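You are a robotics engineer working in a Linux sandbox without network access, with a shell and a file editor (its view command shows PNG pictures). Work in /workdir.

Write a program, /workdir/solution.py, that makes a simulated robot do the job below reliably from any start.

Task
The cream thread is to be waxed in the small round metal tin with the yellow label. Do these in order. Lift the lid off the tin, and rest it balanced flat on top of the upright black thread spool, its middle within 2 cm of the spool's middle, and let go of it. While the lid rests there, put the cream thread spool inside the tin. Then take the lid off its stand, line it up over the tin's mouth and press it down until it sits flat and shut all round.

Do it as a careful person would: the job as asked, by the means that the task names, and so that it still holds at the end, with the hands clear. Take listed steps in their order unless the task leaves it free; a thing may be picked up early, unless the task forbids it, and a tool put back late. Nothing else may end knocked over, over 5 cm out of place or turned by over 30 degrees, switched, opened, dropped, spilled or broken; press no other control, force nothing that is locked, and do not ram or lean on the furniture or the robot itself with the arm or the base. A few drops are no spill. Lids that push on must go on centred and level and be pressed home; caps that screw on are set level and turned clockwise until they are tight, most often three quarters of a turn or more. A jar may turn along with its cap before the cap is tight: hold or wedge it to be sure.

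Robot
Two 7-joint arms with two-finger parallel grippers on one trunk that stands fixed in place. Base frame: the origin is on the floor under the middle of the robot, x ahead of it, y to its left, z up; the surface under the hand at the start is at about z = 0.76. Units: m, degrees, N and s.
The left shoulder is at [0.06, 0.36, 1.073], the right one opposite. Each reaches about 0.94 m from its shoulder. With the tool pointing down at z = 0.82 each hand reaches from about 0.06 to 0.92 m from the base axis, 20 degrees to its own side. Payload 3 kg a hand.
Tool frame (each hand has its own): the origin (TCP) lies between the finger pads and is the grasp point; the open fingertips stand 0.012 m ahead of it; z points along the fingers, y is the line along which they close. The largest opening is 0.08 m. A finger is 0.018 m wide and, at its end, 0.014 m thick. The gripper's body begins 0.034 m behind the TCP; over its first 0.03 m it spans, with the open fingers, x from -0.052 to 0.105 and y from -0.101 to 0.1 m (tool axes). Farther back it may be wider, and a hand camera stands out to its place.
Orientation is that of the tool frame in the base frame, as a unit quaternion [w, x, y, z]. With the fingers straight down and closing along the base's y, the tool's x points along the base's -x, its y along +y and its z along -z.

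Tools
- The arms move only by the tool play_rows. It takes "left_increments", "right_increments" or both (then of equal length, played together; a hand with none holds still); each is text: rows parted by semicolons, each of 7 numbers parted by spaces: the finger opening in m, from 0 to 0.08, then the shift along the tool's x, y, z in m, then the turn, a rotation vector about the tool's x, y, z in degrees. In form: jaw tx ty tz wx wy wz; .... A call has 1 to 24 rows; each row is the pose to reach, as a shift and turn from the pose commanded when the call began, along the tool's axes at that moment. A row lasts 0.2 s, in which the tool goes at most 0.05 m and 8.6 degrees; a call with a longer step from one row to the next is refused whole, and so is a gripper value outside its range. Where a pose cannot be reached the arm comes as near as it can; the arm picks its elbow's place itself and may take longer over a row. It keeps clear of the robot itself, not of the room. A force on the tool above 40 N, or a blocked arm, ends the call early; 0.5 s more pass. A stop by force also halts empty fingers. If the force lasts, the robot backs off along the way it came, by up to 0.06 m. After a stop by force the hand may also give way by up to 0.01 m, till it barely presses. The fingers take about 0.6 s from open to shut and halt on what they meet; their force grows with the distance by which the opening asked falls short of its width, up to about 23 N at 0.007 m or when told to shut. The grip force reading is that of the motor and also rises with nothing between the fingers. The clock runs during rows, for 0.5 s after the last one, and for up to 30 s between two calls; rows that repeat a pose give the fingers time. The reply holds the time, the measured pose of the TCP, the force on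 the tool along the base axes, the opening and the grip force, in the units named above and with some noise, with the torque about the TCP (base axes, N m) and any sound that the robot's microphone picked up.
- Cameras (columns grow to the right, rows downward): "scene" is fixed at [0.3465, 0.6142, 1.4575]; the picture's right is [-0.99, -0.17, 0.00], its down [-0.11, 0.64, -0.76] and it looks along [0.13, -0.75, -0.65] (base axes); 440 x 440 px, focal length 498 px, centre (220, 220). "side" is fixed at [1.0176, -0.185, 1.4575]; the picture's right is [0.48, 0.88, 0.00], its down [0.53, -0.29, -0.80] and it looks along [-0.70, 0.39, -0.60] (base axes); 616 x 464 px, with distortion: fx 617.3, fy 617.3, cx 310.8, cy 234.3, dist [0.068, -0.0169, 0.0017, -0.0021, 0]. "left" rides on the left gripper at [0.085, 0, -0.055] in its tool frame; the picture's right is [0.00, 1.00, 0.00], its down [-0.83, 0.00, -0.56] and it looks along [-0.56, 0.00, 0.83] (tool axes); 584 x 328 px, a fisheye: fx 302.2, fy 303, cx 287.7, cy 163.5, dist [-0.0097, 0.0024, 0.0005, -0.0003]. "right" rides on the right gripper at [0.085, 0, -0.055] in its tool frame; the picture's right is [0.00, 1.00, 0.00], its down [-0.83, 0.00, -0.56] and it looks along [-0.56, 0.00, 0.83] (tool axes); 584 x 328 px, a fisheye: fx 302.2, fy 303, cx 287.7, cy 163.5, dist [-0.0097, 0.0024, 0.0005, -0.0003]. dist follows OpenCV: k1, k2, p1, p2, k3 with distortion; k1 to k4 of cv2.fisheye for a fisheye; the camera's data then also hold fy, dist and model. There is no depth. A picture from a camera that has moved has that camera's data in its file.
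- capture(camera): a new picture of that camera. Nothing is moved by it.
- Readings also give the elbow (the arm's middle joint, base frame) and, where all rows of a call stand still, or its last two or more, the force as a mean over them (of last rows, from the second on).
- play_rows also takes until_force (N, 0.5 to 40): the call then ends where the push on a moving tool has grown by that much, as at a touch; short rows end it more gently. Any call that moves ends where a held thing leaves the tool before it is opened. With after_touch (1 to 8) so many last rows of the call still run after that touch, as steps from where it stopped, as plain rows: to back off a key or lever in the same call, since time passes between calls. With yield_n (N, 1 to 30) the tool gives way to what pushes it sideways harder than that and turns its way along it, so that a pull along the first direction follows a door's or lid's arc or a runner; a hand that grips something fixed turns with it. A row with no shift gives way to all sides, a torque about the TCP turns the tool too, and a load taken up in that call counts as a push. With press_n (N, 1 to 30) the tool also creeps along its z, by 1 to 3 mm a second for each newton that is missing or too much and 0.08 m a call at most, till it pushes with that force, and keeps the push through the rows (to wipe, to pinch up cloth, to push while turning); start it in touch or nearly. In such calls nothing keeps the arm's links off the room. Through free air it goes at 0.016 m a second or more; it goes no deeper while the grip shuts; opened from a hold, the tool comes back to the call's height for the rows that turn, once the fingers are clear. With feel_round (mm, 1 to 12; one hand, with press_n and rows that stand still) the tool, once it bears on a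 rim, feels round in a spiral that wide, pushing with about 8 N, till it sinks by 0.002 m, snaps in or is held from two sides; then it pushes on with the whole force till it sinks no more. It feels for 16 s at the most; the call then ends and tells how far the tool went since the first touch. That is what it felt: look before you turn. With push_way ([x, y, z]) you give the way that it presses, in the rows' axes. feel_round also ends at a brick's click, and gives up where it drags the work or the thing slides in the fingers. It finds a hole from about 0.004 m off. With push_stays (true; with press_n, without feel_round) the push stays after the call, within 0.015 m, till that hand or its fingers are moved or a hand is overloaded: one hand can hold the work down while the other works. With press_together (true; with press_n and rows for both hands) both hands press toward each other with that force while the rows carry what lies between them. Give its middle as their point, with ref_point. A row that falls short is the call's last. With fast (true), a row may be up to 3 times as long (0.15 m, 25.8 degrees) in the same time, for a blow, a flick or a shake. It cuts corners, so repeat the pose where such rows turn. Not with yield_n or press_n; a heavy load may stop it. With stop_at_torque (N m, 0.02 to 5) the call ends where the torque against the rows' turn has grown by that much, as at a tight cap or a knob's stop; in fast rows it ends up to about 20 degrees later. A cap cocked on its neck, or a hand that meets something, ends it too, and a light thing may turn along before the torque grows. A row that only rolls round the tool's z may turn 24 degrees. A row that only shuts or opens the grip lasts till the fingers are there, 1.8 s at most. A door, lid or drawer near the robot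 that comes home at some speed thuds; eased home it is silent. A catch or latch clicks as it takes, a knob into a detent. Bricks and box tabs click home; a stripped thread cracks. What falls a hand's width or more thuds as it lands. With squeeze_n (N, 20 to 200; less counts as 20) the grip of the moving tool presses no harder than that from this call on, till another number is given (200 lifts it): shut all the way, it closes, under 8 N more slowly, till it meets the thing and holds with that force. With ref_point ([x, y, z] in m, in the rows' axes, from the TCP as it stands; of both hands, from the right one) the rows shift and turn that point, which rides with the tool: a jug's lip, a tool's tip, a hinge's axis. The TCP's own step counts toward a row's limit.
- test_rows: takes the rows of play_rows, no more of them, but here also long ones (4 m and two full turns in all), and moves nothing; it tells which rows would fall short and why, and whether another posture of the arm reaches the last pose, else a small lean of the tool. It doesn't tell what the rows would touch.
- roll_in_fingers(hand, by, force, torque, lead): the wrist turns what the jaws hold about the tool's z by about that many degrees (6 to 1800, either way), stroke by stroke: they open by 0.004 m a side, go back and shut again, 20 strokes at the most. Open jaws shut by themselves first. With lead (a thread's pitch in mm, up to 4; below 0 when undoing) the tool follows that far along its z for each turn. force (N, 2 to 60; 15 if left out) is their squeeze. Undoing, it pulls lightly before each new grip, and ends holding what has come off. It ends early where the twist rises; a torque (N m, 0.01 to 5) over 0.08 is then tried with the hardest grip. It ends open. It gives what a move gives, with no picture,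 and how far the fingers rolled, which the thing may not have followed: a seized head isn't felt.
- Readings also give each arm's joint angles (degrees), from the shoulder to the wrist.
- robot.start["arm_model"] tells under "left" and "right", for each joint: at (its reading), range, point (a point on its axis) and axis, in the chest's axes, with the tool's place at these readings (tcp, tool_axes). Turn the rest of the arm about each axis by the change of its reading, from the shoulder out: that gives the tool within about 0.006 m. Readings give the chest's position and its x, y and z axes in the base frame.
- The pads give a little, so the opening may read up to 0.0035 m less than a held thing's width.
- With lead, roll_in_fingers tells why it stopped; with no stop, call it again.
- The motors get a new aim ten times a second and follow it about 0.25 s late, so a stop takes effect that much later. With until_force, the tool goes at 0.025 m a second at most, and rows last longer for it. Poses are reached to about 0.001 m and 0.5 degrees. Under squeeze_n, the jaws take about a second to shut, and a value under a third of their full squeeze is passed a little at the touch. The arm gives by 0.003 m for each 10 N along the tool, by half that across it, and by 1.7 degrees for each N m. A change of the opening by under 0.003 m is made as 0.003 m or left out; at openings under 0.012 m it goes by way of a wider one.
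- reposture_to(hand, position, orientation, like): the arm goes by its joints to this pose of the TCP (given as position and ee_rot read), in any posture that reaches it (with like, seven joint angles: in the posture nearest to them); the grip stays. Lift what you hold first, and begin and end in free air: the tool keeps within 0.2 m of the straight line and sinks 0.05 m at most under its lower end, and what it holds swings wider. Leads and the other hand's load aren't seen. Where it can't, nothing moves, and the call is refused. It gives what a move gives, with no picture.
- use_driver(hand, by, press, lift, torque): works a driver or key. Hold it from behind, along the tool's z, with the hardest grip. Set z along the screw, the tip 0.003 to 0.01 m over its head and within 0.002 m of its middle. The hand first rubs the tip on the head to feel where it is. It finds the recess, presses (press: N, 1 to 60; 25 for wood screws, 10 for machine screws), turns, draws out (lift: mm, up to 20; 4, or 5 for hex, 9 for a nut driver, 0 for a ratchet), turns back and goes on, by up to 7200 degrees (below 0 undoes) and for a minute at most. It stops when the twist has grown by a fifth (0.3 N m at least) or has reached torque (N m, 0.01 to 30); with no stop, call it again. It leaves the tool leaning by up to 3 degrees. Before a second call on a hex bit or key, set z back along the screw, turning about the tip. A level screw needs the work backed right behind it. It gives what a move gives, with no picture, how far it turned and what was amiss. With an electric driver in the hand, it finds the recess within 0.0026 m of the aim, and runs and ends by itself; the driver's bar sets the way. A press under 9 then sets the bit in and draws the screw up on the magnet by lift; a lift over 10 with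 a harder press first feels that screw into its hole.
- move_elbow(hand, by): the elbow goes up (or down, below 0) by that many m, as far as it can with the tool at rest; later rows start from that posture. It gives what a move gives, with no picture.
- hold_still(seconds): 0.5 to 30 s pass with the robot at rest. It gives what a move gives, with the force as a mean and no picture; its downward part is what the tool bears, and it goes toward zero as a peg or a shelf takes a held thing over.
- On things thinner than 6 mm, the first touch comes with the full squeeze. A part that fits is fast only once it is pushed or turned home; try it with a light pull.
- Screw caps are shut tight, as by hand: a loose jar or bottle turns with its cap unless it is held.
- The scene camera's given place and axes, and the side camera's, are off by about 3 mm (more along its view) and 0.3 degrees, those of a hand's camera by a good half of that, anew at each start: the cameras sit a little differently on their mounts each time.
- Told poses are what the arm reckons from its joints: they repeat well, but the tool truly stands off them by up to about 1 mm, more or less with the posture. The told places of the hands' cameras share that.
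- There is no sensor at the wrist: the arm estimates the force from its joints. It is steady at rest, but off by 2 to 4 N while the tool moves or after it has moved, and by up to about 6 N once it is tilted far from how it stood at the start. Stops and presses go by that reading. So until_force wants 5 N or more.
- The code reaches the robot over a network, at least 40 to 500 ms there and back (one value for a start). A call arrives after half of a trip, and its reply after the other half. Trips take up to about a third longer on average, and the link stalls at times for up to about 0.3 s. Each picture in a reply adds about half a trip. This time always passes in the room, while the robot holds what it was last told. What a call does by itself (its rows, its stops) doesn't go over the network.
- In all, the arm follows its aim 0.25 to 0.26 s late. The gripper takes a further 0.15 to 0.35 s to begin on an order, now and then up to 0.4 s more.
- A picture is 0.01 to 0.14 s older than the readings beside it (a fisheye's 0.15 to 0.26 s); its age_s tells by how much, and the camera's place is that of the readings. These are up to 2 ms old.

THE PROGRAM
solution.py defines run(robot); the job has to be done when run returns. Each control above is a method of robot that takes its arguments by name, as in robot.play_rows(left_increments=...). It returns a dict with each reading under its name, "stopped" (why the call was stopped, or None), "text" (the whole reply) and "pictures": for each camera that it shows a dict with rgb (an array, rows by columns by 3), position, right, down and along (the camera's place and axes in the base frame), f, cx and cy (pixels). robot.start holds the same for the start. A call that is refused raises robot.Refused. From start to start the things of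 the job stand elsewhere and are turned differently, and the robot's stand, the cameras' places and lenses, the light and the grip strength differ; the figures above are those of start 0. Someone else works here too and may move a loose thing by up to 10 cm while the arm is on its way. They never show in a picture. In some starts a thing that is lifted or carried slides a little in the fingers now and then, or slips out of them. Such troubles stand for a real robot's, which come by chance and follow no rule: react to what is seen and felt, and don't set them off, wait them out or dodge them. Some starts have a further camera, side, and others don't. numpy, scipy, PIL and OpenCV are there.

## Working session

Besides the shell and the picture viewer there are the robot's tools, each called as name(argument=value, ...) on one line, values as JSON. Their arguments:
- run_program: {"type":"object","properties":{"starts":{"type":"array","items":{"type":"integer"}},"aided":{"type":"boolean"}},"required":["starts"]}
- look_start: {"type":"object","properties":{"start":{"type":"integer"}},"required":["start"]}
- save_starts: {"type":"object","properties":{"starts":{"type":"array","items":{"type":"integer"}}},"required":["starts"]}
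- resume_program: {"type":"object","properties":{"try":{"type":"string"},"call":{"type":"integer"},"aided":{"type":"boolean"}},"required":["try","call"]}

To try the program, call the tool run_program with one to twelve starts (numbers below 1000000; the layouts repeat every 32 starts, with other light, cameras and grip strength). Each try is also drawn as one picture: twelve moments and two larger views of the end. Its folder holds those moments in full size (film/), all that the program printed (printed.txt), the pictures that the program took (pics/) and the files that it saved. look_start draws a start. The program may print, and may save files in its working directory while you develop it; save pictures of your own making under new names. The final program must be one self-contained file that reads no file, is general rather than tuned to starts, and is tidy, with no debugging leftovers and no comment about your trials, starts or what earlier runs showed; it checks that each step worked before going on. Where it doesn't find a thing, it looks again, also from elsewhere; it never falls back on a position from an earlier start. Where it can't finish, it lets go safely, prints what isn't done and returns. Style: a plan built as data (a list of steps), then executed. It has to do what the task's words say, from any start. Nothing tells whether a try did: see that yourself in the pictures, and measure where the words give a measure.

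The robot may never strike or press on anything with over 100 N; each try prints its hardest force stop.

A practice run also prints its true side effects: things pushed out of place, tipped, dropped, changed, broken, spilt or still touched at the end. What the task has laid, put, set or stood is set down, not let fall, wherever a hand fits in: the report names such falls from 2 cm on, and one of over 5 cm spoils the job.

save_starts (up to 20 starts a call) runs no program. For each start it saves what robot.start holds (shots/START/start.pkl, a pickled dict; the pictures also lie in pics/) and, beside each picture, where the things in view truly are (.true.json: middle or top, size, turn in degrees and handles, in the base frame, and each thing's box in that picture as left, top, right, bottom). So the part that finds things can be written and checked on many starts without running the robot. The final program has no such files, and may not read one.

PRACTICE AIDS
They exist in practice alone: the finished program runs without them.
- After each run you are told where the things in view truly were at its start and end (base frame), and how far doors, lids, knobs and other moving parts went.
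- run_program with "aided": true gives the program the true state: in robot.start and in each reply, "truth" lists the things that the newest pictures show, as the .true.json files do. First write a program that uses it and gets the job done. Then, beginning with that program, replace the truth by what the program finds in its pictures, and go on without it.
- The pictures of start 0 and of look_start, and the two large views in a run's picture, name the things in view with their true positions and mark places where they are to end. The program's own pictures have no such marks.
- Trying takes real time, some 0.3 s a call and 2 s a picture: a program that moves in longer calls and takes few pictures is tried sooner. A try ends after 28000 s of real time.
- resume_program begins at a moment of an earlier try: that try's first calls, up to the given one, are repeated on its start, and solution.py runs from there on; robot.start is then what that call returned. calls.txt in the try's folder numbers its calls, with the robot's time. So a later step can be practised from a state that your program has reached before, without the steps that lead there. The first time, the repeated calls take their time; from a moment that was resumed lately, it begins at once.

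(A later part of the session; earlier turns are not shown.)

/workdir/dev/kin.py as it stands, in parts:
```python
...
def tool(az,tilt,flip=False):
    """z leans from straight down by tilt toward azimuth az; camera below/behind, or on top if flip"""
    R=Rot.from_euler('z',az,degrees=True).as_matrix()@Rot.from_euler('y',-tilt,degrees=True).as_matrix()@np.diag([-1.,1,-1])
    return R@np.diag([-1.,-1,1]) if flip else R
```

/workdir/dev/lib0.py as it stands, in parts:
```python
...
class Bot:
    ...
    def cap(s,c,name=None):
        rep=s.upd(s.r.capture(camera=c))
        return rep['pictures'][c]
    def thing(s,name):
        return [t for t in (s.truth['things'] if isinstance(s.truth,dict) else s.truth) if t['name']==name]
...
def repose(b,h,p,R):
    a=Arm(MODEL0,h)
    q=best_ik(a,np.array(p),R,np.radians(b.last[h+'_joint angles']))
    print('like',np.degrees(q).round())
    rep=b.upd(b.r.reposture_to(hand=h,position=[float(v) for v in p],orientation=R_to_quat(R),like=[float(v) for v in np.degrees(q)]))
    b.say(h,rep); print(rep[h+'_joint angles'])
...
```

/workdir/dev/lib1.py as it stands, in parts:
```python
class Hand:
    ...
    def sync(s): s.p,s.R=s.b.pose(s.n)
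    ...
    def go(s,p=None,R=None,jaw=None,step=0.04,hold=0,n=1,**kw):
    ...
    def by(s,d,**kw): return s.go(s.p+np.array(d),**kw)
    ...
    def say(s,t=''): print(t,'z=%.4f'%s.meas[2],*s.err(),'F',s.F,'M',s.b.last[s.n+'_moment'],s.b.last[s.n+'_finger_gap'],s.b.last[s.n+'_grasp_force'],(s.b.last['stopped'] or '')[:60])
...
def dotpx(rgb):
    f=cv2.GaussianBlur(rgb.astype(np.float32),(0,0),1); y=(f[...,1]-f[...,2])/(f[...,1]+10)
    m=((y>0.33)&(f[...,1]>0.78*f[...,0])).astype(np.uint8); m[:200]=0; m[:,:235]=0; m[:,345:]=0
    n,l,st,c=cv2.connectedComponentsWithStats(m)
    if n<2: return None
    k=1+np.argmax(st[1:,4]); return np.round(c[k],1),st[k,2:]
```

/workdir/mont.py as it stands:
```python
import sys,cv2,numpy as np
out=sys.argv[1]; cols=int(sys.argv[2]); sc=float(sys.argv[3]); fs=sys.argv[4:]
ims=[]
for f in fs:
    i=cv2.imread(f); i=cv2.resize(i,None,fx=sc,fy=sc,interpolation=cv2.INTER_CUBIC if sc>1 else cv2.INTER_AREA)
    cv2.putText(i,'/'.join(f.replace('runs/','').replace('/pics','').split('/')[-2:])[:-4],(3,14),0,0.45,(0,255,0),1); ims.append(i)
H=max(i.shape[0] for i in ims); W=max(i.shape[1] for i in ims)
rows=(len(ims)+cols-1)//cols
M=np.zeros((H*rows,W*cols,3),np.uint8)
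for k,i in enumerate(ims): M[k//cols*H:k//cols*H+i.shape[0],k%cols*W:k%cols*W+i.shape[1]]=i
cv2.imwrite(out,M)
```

View /tmp/m.png

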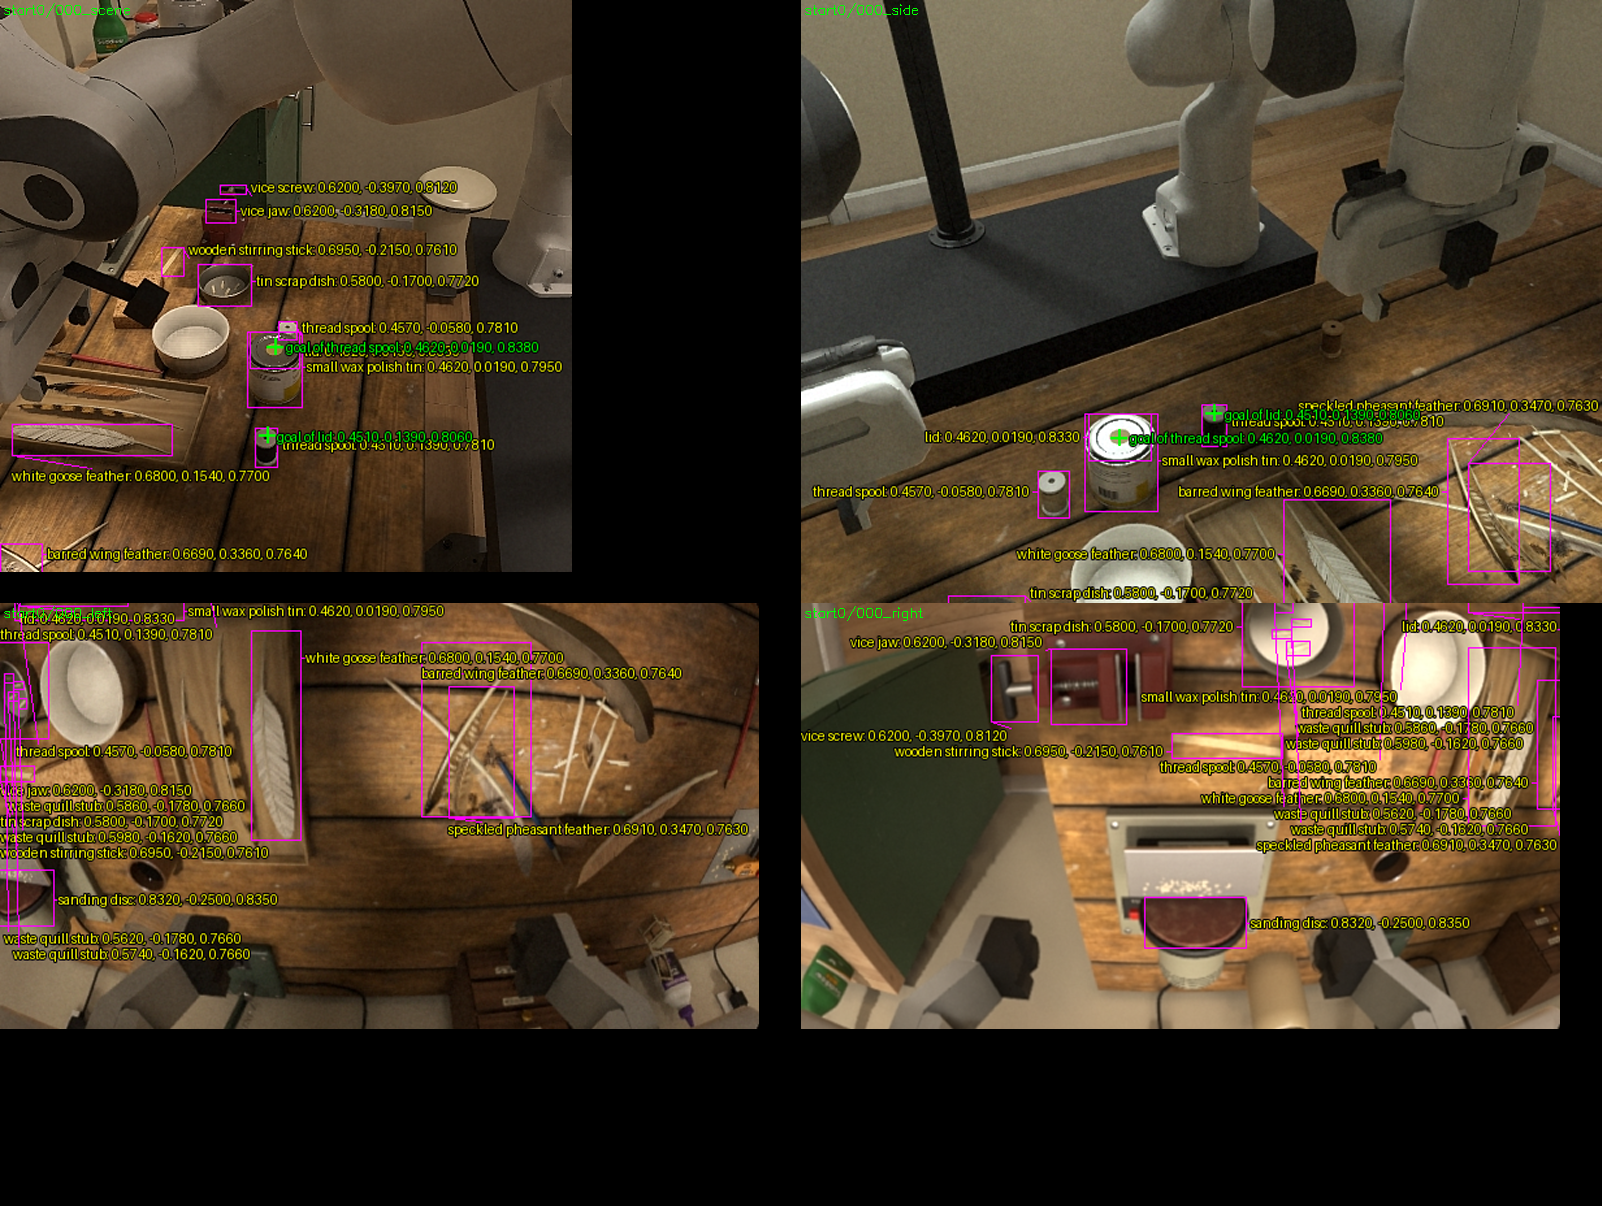

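```bash
cd /workdir && cat dev/e3.py dev/e4.py | head -70; python - <<'E'
import pickle,numpy as np
np.set_printoptions(precision=4,suppress=True)
d=pickle.load(open('shots/0/start.pkl','rb'))
m=d['arm_model']['left']
for k,v in m.items(): print(k,np.array(v))
print(d.keys())
E
ls runs/007_start8/pics runs/012_start8/pics | head -60
```

```text
def run(robot):
    b=Bot(robot)
    def tr():
        for t in b.truth:
            if t['name'] in('lid','small wax polish tin'): print('   ',t['name'],t['centre'],t['tilt'],t['foot_top_z'])
    tin=np.array([0.462,0.019,0.835])
    h='right'
    b.move('left',[0.55,0.4,1.1])
    b.move(h,tin+[0,0,0.1],down())
    b.move(h,tin+[0,0,0.03],down(),jaw=0.03)
    b.move(h,tin+[0,0,0.016],down())
    for k in range(10):
        b.say(h,b.upd(robot.play_rows(right_increments='0.03 0 0 0.0007 0 0 0;0.03 0 0 0.0007 0 0 0;0.03 0 0 0.0007 0 0 0')))
    b.move(h,tin+[0,0,0.03],down())
    b.move(h,jaw=0.08,hold=3)
    for z in (0.8465,0.846,0.8455,0.845):
        print('z',z)
        b.move(h,[*tin[:2],z],down(),step=0.005)
        b.move(h,[*tin[:2],z],down(),step=0.005)
        b.move(h,jaw=0.06,hold=4)
        p,R=b.pose(h)
        r=b.move(h,p+[0,0,0.008],R,step=0.002,hold=2)
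        b.cap(h); tr()
        r=b.move(h,p+[0,0,0.001],R,step=0.002,hold=2)
        b.move(h,jaw=0.08,hold=3)
        b.move(h,tin+[0,0,0.02],down())
def run(robot):
    b=Bot(robot)
    tin=np.array([0.36,-0.011,0.0])
    az=100; u=np.array([np.cos(np.radians(az)),np.sin(np.radians(az)),0])
    Rh=tool(az,67,True); ph=tin-0.009*u+[0,0,0.819]
    repose(b,'right',ph-0.07*u+[0,0,0.12],Rh)
    b.move('right',ph-0.07*u+[0,0,0.02],Rh); b.cap('right')
    b.move('right',ph-0.03*u,Rh); b.cap('right')
    b.move('right',ph,Rh,step=0.01,until_force=8)
    b.move('right',jaw=0.06,hold=4); b.cap('right'); tr(b)
    Rl=tool(az+180,35); tip=tin+[0,0,0.8355]-0.003*u
    pl=tip-0.012*Rl[:,2]
    repose(b,'left',pl-0.08*Rl[:,2]+0.03*u,Rl); b.cap('left')
    p0,R0=b.pose('left'); t=R0.T@(pl-p0)
    print(robot.test_rows(left_increments=';'.join('0.08 %f %f %f 0 0 0'%tuple(t*f) for f in np.linspace(.1,1,10)))['text'])
    r=b.move('left',pl-0.02*Rl[:,2],Rl,step=0.01); print(r['text'])
    r=b.move('left',pl,Rl,step=0.005,until_force=8); print(r['text'])
    b.cap('left'); b.cap('right'); b.cap('side'); b.cap('scene')
    b.move('left',jaw=0.06,hold=4)
    for k in range(8):
        t=b.pose('left')[1].T@[0,0,0.002]
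        r=b.upd(robot.play_rows(left_increments=';'.join(['0.06 %f %f %f 0 0 0'%tuple(t)]*3)))
        b.say('left',r); b.say('right',r); print([l for l in r['text'].split('\n') if not l.startswith(('left','right','chest','clock'))])
        b.cap('left'); tr(b)
    b.cap('right'); b.cap('side'); b.cap('scene')
at [  6.42   4.67   4.97 116.91  -0.48  58.45  11.61]
range [[-164.  164.]
 [ -99.   99.]
 [-164.  164.]
 [   6.  174.]
 [-164.  164.]
 [ -33.  179.]
 [-209.  119.]]
point [[0.06   0.36   0.    ]
 [0.06   0.36   0.    ]
 [0.0856 0.3571 0.315 ]
 [0.1662 0.3409 0.3083]
 [0.5291 0.2669 0.1776]
 [0.5291 0.2669 0.1776]
 [0.6153 0.2492 0.0706]]
axis [[ 0.      0.     -1.    ]
 [ 0.1118  0.9937  0.    ]
 [-0.0809  0.0091 -0.9967]
 [ 0.1972  0.9803 -0.0071]
 [-0.8346  0.1716  0.5234]
 [ 0.2015  0.9795  0.0001]
 [ 0.0002 -0.0001  1.    ]]
slides [False False False False False False False]
tcp [ 0.6153  0.2492 -0.0294]
tool_axes [[-1.      0.0002  0.0002]
 [ 0.0002  1.      0.0001]
 [-0.0002  0.0001 -1.    ]]
dict_keys(['stopped', 'text', 'clock', 'left_position', 'left_ee_rot', 'left_force', 'left_moment', 'left_finger_gap', 'left_grasp_force', 'left_joint angles', 'left_elbow', 'right_position', 'right_ee_rot', 'right_force', 'right_moment', 'right_finger_gap', 'right_grasp_force', 'right_joint angles', 'right_elbow', 'chest position', 'chest axes', 'pictures', 'arm_model'])
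runs/007_start8/pics:
000_left.json
000_left.png
000_right.json
000_right.png
000_scene.json
000_scene.png
000_side.json
000_side.png
003_right.json
003_right.png
006_right.json
006_right.png
009_right.json
009_right.png
012_left.json
012_left.png
016_left.json
016_left.png
017_right.json
017_right.png
018_side.json
018_side.png
019_scene.json
019_scene.png
022_left.json
022_left.png
024_left.json
024_left.png
027_left.json
027_left.png
029_left.json
029_left.png
031_left.json
031_left.png
033_left.json
033_left.png
036_left.json
036_left.png
038_left.json
038_left.png
039_right.json
039_right.png
040_side.json
040_side.png
041_scene.json
041_scene.png

runs/012_start8/pics:
041_left.json
041_left.png
047_left.json
047_left.png
049_left.json
049_left.png
052_left.json
052_left.png
054_left.json
054_left.png
056_left.json
```

```bash
cd /workdir && python mont.py /tmp/m.png 2 1.4 runs/007_start8/pics/018_side.png runs/007_start8/pics/019_scene.png runs/007_start8/pics/016_left.png runs/007_start8/pics/017_right.png runs/007_start8/pics/012_left.png runs/007_start8/pics/006_right.png
```

```text
(no output)
```

View /tmp/m.png

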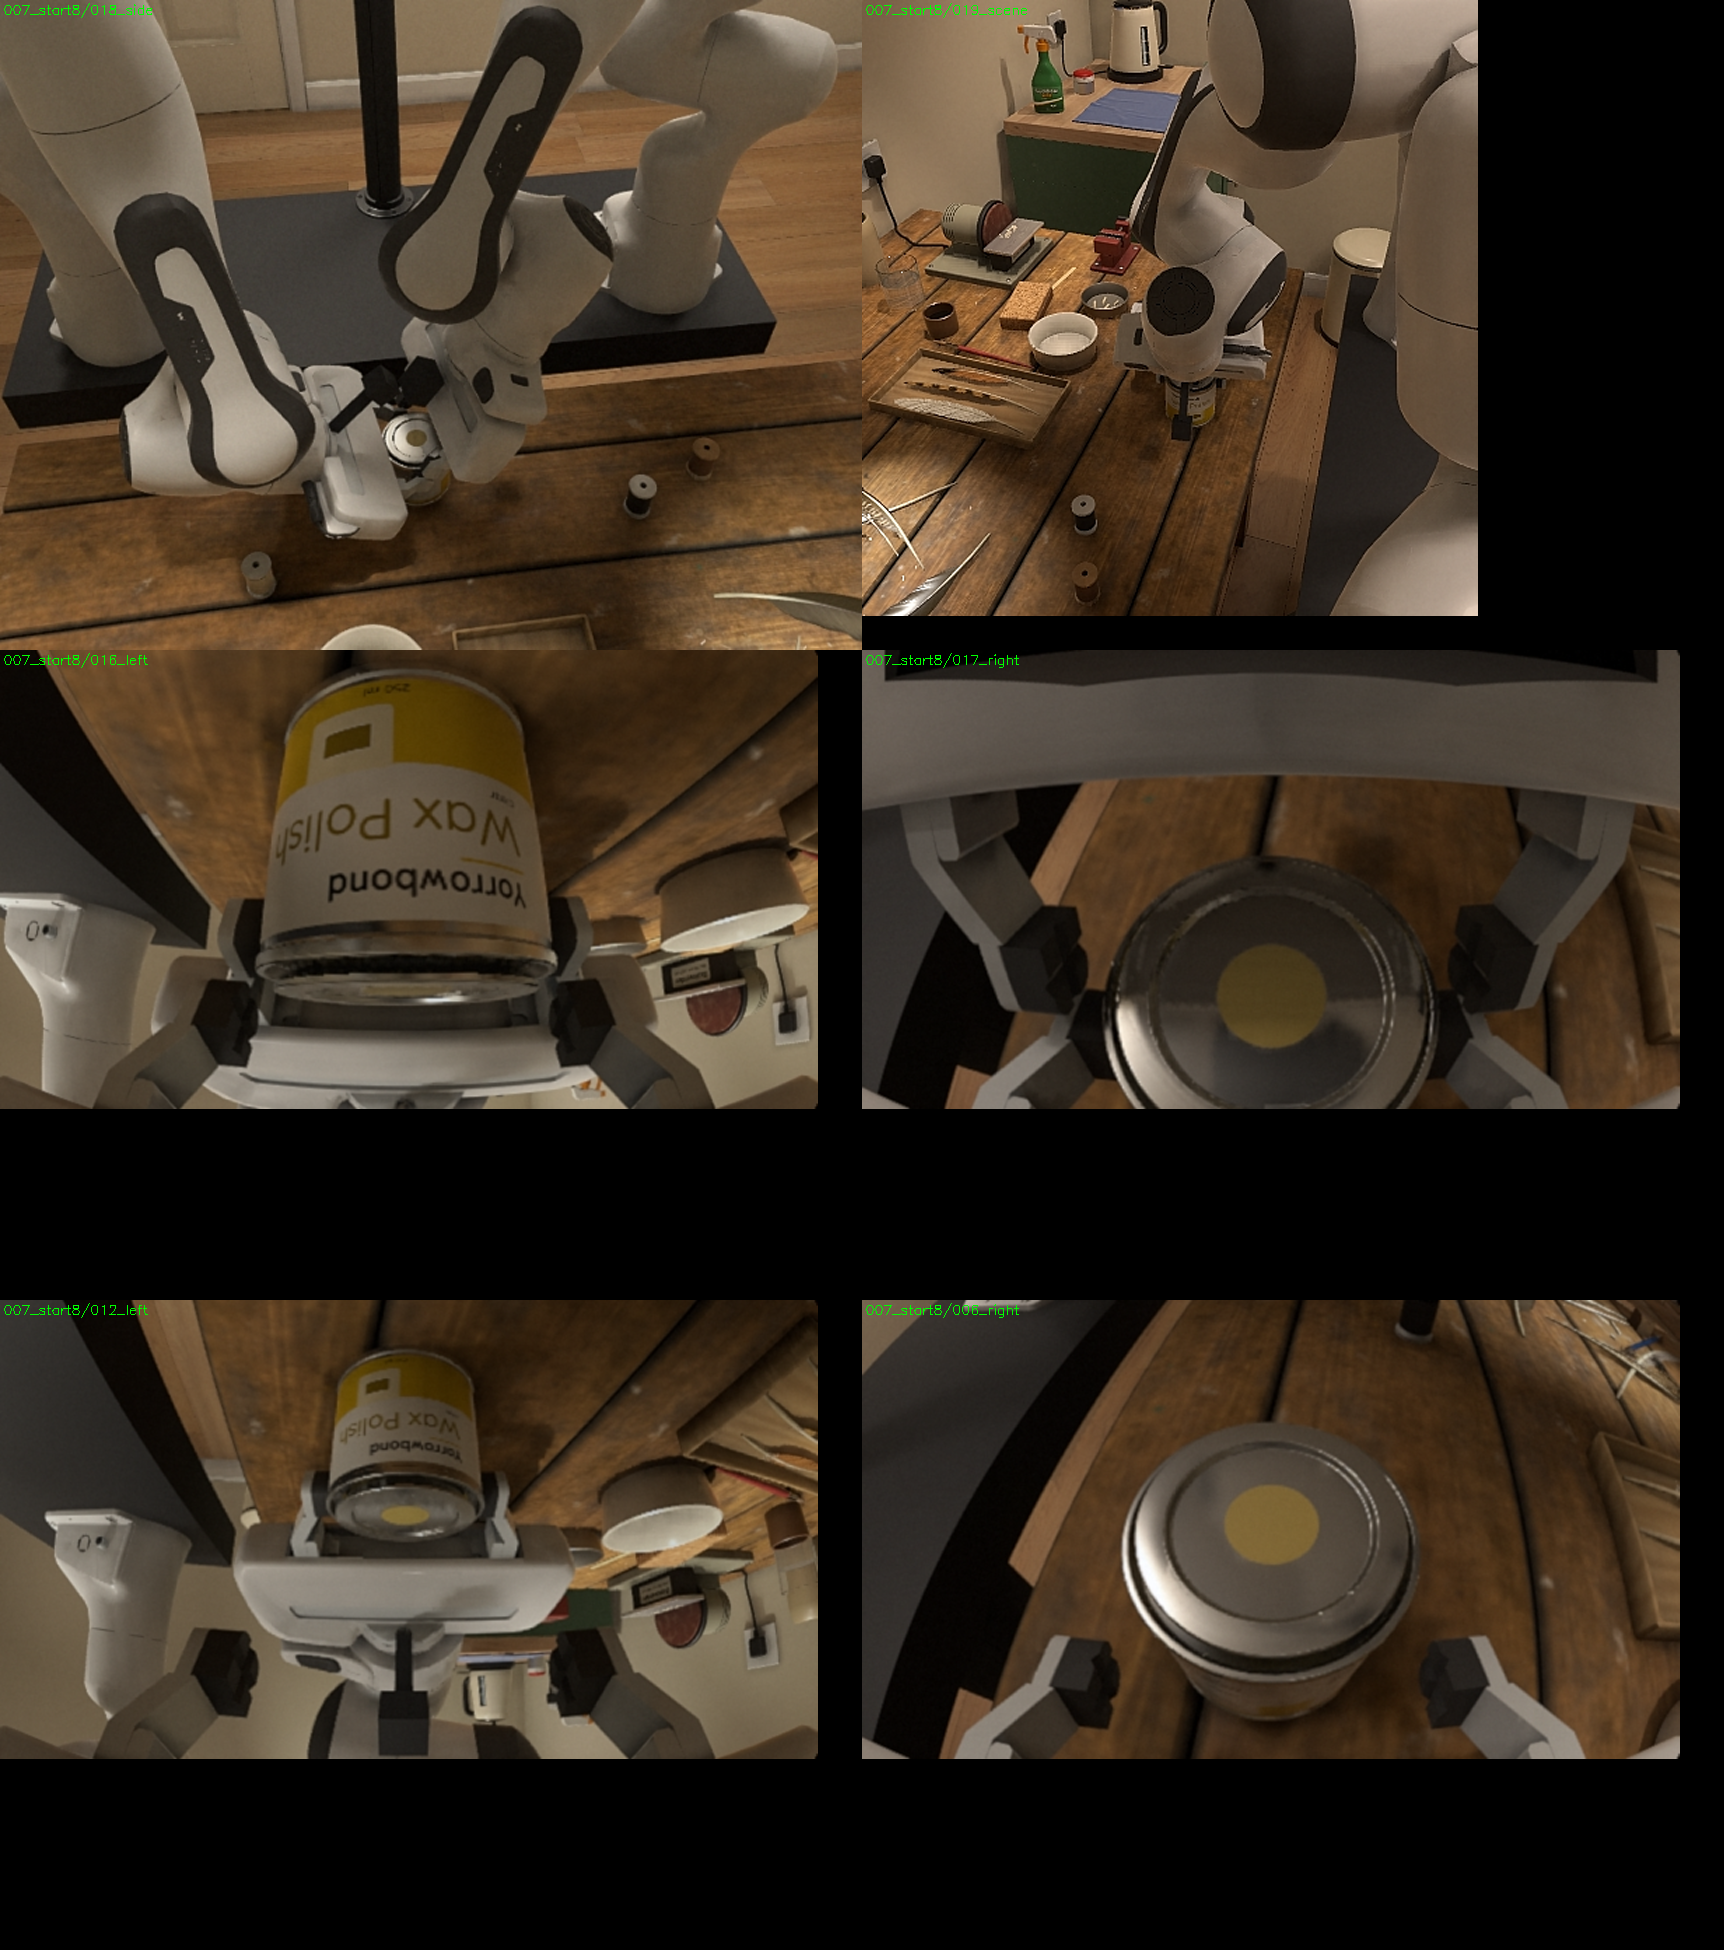

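```bash
cd /workdir && python - <<'E'
import cv2,numpy as np
a=cv2.imread('runs/007_start8/pics/017_right.png')[160:310,80:230]
b=cv2.imread('runs/007_start8/pics/012_left.png')[190:328,90:228]
c=cv2.imread('runs/007_start8/pics/016_left.png')[170:310,100:240]
g=lambda i:(255*(cv2.resize(i,(600,600),interpolation=cv2.INTER_CUBIC)/255.)**0.5).astype(np.uint8)
cv2.imwrite('/tmp/m.png',np.hstack([g(a),g(b),g(c)]))
E
```

```text
(no output)
```

View /tmp/m.png

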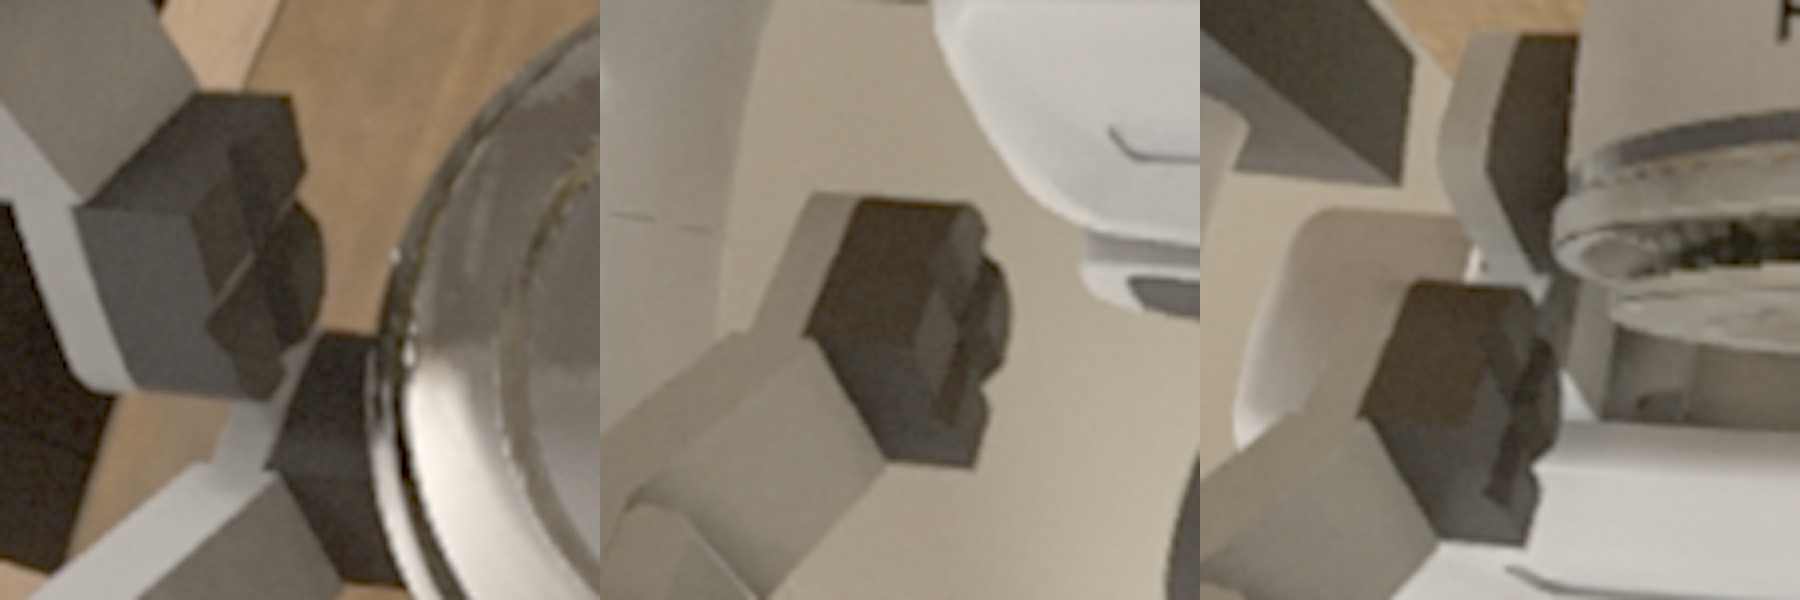

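```bash
cd /workdir && cut -c1-110 runs/012_start8/calls.txt | tail -32; cat dev/e9.py; cat runs/015_start8/printed.txt | cut -c1-160 | head -50; head -3 runs/015_start8/calls.txt | cut -c1-200
```

```text
40 39.7 s play_rows
41 39.8 s capture
42 40.9 s play_rows
43 40.9 s capture
44 43.7 s play_rows
45 43.8 s capture
46 45.7 s play_rows
47 45.8 s capture
48 46.8 s play_rows
49 46.9 s capture
50 49.4 s play_rows
51 52.3 s reposture_to
52 52.4 s capture
53 53.6 s play_rows
54 53.7 s capture
55 55.0 s play_rows
56 55.1 s capture
57 56.8 s play_rows
58 56.9 s capture
59 58.0 s play_rows
60 58.1 s capture
61 58.9 s play_rows
62 61.3 s play_rows
63 61.5 s capture
64 62.7 s play_rows
65 62.8 s capture
66 64.5 s play_rows
67 64.6 s capture
68 65.5 s play_rows
69 65.6 s capture
70 68.6 s play_rows
71 68.7 s capture
def run(robot):
    b=Bot(robot); L=Hand(b,'left'); H=Hand(b,'right'); L.jaw=0
    u=np.array([np.cos(np.radians(100)),np.sin(np.radians(100)),0])
    tin=np.array([0.36,-0.011,0]); blk=np.array([0.428,0.218,0]); crm=np.array([0.466,-0.179,0])
    H.go(jaw=0.08,hold=3); H.by(-0.06*u); H.by([0,0,0.12]); 
    L.by([0,0,0.03]); b.cap('left')
    off=L.p-np.array(b.thing('lid')[0]['centre'])
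    L.go(blk+off+[0,0,0.86],step=0.02); b.cap('left')
    L.go(blk+off+[0,0,0.82],step=0.02); b.cap('left'); L.say()
    L.by([0,0,-0.02],step=0.002,until_force=5); L.say('touch'); tl(b,'left')
    L.go(jaw=0.08,hold=3); tl(b,'left'); L.by([0,0,0.05]); tl(b,'left'); L.by([0,0.1,0.15])
    repose(b,'right',tin+[0.03,0,0.98],tool(0,0)); H.sync(); b.cap('right')
    H.go(tin+[0.085,0,0.92]); b.cap('right')
    H.go(tin+[0.0,0,0.9]); b.cap('right')
    H.go(crm+[0,0,0.9]); b.cap('right')
    H.go(crm+[0,0,0.83]); b.cap('right')
    H.go(crm+[0,0,0.803+0.012-0.008]); H.go(jaw=0,hold=3); H.say('spool'); b.cap('right')
    H.by([0,0,0.09]); b.cap('right'); H.go(tin+[0,0,0.897]); b.cap('right')
    H.go(tin+[0,0,0.86]); b.cap('right')
    H.by([0,0,-0.06],step=0.004,until_force=5); H.say('in'); b.cap('right'); tr(b)
grip 20 z=0.7730 [-0.5 -0.1  0.1] [ 0.03  0.11 -0.02] F [-0.3 -0.7 -1.1] M [-0.03, 0.03, 0.13] 0.0689 20.5 
(array([287.8, 253.9]), array([  62,   39, 1905], dtype=int32))
    [0, 0, 0.02] (array([287.7, 253.8]), array([  62,   39, 1883], dtype=int32)) 0.0689 [ 0.0003  0.0001 -0.0106] 0
    [0, 0, 0.04] (array([287.8, 253.9]), array([  62,   39, 1883], dtype=int32)) 0.0689 [-0.0004  0.0001 -0.0113] 0
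    [0, 0, 0.05] (array([287.9, 253.9]), array([  62,   39, 1862], dtype=int32)) 0.0689 [ 0.0001  0.0001 -0.0117] 0
    [0, -0.1, 0] (array([287.9, 253.9]), array([  62,   39, 1861], dtype=int32)) 0.0689 [ 0.0008 -0.0003 -0.0112] 0
    [0, 0.1, 0] (array([287.9, 253.9]), array([  62,   39, 1871], dtype=int32)) 0.0689 [ 0.0001  0.     -0.0112] 0
    [0, 0, -0.1] (array([286.4, 234.2]), array([  58,   39, 1803], dtype=int32)) 0.0599 [-0.0002 -0.0001 -0.0206] 0
grip 200 z=0.7728 [ 0.  -0.1 -0.1] [0.03 0.11 0.11] F [ 0.3 -0.7 -0.8] M [0.22, 0.1, 0.07] 0.0683 41.8 
(array([287.7, 253.9]), array([  62,   39, 1896], dtype=int32))
    [0, 0, 0.02] (array([287.8, 253.8]), array([  62,   39, 1880], dtype=int32)) 0.0683 [-0.0002 -0.0001 -0.011 ] 0
    [0, 0, 0.04] (array([287.8, 253.8]), array([  62,   39, 1876], dtype=int32)) 0.0683 [ 0.0003  0.0007 -0.0112] 0
    [0, 0, 0.05] (array([287.9, 253.8]), array([  61,   38, 1854], dtype=int32)) 0.0683 [ 0.0002  0.0005 -0.0118] 0
    [0, -0.1, 0] (array([287.9, 253.9]), array([  61,   39, 1845], dtype=int32)) 0.0683 [ 0.0001 -0.0005 -0.0117] 0
    [0, 0.1, 0] (array([287.9, 253.9]), array([  61,   39, 1853], dtype=int32)) 0.0683 [ 0.0003  0.0004 -0.0115] 0
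    [0, 0, -0.1] (array([285.7, 211.4]), array([  54,   27, 1207], dtype=int32)) 0.0184 [ 0.0003 -0.001  -0.0359] 0
grip 20 z=0.7731 [0.2 0.7 0.2] [-0.22  0.06  0.  ] F [-0.9 -1.2 -0.1] M [0.24, -0.04, 0.09] 0.0686 20.7 
(array([287.7, 254.1]), array([  62,   39, 1901], dtype=int32))
    [0, 0, 0.02] (array([287.8, 254.1]), array([  62,   39, 1892], dtype=int32)) 0.0686 [ 0.0001  0.0002 -0.0109] 0
    [0, 0, 0.04] (array([287.9, 254. ]), array([  62,   39, 1895], dtype=int32)) 0.0686 [ 0.0011  0.0002 -0.012 ] 0
    [0, 0, 0.05] (array([287.9, 254. ]), array([  61,   39, 1870], dtype=int32)) 0.0686 [ 0.0001 -0.0006 -0.011 ] 0
    [0, -0.1, 0] (array([287.9, 254. ]), array([  61,   39, 1872], dtype=int32)) 0.0686 [ 0.0007 -0.0009 -0.0115] 0
    [0, 0.1, 0] (array([287.9, 254. ]), array([  62,   39, 1874], dtype=int32)) 0.0686 [ 0.     -0.0004 -0.011 ] 0
    [0, 0, -0.1] (array([287.9, 253.9]), array([  62,   39, 1887], dtype=int32)) 0.0686 [ 0.0001 -0.0002 -0.0113] 0
grip 200 z=0.7730 [-0.2  0.5  0.1] [-0.14 -0.08 -0.11] F [-0.8 -0.1  0.3] M [0.05, -0.04, 0.04] 0.0683 42.1 
(array([287.8, 253.9]), array([  62,   39, 1897], dtype=int32))
    [0, 0, 0.02] (array([287.9, 254. ]), array([  61,   39, 1885], dtype=int32)) 0.0683 [-0.0001 -0.0005 -0.0113] 0
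    [0, 0, 0.04] None 0.02 [-0.0002 -0.0009 -0.0709] 0
1 2.9 s reposture_to
2 4.1 s play_rows
3 4.3 s capture
```

```bash
cd /workdir && cat > dev/e14.py <<'E'
def run(robot):
    b=Bot(robot); L=Hand(b,'left'); H=Hand(b,'right')
    repose(b,'left',[0.428,0.218,0.93],tool(-30,0)); L.sync(); L.R=tool(-30,0)
    b.cap('left'); lid=np.array(b.thing('lid')[0]['centre']); print(lid); lid[2]=0
    L.go(lid+[0,0,0.83],jaw=0.08); L.go(lid+[0,0,0.8065+0.012-0.017]); L.go(jaw=0,hold=3); L.say('grip'); L.by([0,0,0.02]); out=[]
    for k in range(7):
        for d in ([0,0,.05],[0,-.1,0],[0,.1,0],[0,0,-.05]):
            r=L.by(d,step=0.02); p=b.cap('left'); t=b.thing('lid')[0]
            out.append('%.0f:%s/%d/%s'%(r['clock'],','.join('%.0f'%v for v in (t['centre']-L.meas)*1000),t['tilt'],dotpx(p['rgb'])[0] if dotpx(p['rgb']) else None))
            if r['stopped'] or r['left_finger_gap']<0.06: print(' '.join(out),r['stopped']); return
    print(' '.join(out))
E
cat dev/model0.py dev/kin.py dev/lib0.py dev/lib1.py dev/e14.py > solution.py
```

```text
(no output)
```

resume_program(try="012_start8", call=50, aided=true)

```text
start 8: the program ran to its end; ended at 66 s after 18 calls; force stops 0; side effects: none; picture: runs/017_start8/film.png
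truly, at the start (base frame, m): small wax polish tin middle [0.36, -0.011, 0.795], turned -163.0 degrees; lid middle [0.36, -0.011, 0.833], turned -163.0 degrees; thread spool middle [0.428, 0.218, 0.781], turned -17.0 degrees; thread spool middle [0.466, -0.179, 0.781], turned 106.0 degrees; vice jaw middle [0.62, -0.368, 0.815], slid to 0.0 (shut 0.0, open 0.012); white goose feather middle [0.68, 0.104, 0.77], turned -1.0 degrees; barred wing feather middle [0.669, 0.286, 0.764], turned -21.0 degrees; tin scrap dish middle [0.58, -0.22, 0.772], turned -90.0 degrees; waste quill stub middle [0.586, -0.228, 0.766], turned -81.0 degrees; waste quill stub middle [0.574, -0.212, 0.766], turned -93.0 degrees; waste quill stub middle [0.598, -0.212, 0.766], turned -69.0 degrees; waste quill stub middle [0.562, -0.228, 0.766], turned -105.0 degrees; barred tail feather middle [0.684, 0.063, 0.77], turned 0.0 degrees; long feather tray middle [0.68, 0.065, 0.77], turned -90.0 degrees; speckled pheasant feather middle [0.691, 0.297, 0.763], turned -11.0 degrees; tan downy feather middle [0.696, 0.312, 0.764], turned -12.0 degrees
truly, at the end (base frame, m): small wax polish tin middle [0.36, -0.011, 0.795], turned -163.0 degrees; lid middle [0.472, 0.188, 0.769], turned -154.0 degrees; thread spool middle [0.428, 0.218, 0.781], turned -17.0 degrees; thread spool middle [0.466, -0.179, 0.781], turned 106.0 degrees; thread spool middle [0.39, 0.3, 0.781], turned -90.0 degrees; white soaking dish middle [0.595, -0.08, 0.78], turned -90.0 degrees; long feather tray middle [0.68, 0.065, 0.77], turned -90.0 degrees; white goose feather middle [0.68, 0.104, 0.77], turned -1.0 degrees; barred tail feather middle [0.684, 0.063, 0.77], turned 0.0 degrees; tin scrap dish middle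 [0.58, -0.22, 0.772], turned -90.0 degrees; black-tipped feather middle [0.688, 0.024, 0.769], turned 1.0 degrees; barred wing feather middle [0.669, 0.286, 0.764], turned -21.0 degrees; tan downy feather middle [0.696, 0.312, 0.764], turned -12.0 degrees; speckled pheasant feather middle [0.691, 0.297, 0.763], turned -11.0 degrees; dark grey feather middle [0.583, 0.39, 0.763], turned 65.0 degrees; art brush middle [0.72, -0.03, 0.765], turned -2.0 degrees
truly, parts that move: vice jaw slides from 0 (shut) to 12 (open) mm: 0 at the start, 0 to 0 on the way, 0 at the end
like [-43. -29.  69. 154.  40.  45. -38.]
t=51.7 left [0.4279, 0.2175, 0.9301] F [-1.2, -1.1, -1.4] M [0.18, 0.13, 0.12] gap 0.0797 0.0 None []
[-41.1, -26.6, 66.5, 154.0, 36.8, 43.6, -35.4]
[0.428 0.216 0.805]
grip z=0.8015 [0.4 0.7 0. ] [-0.22  0.06  0.09] F [ 0.2 -1.1 -0.8] M [0.12, 0.02, 0.14] 0.0694 42.0 
58:-1,1,3/0/[288.  285.6] 60:-1,-0,3/0/[288.  285.6] 62:-1,-0,4/0/[288.  285.6] 63:-0,-0,3/0/[288.  285.6] 64:0,0,4/0/[288.  285.6] 66:32,53,-78/39/[338.2 288.7] None
```

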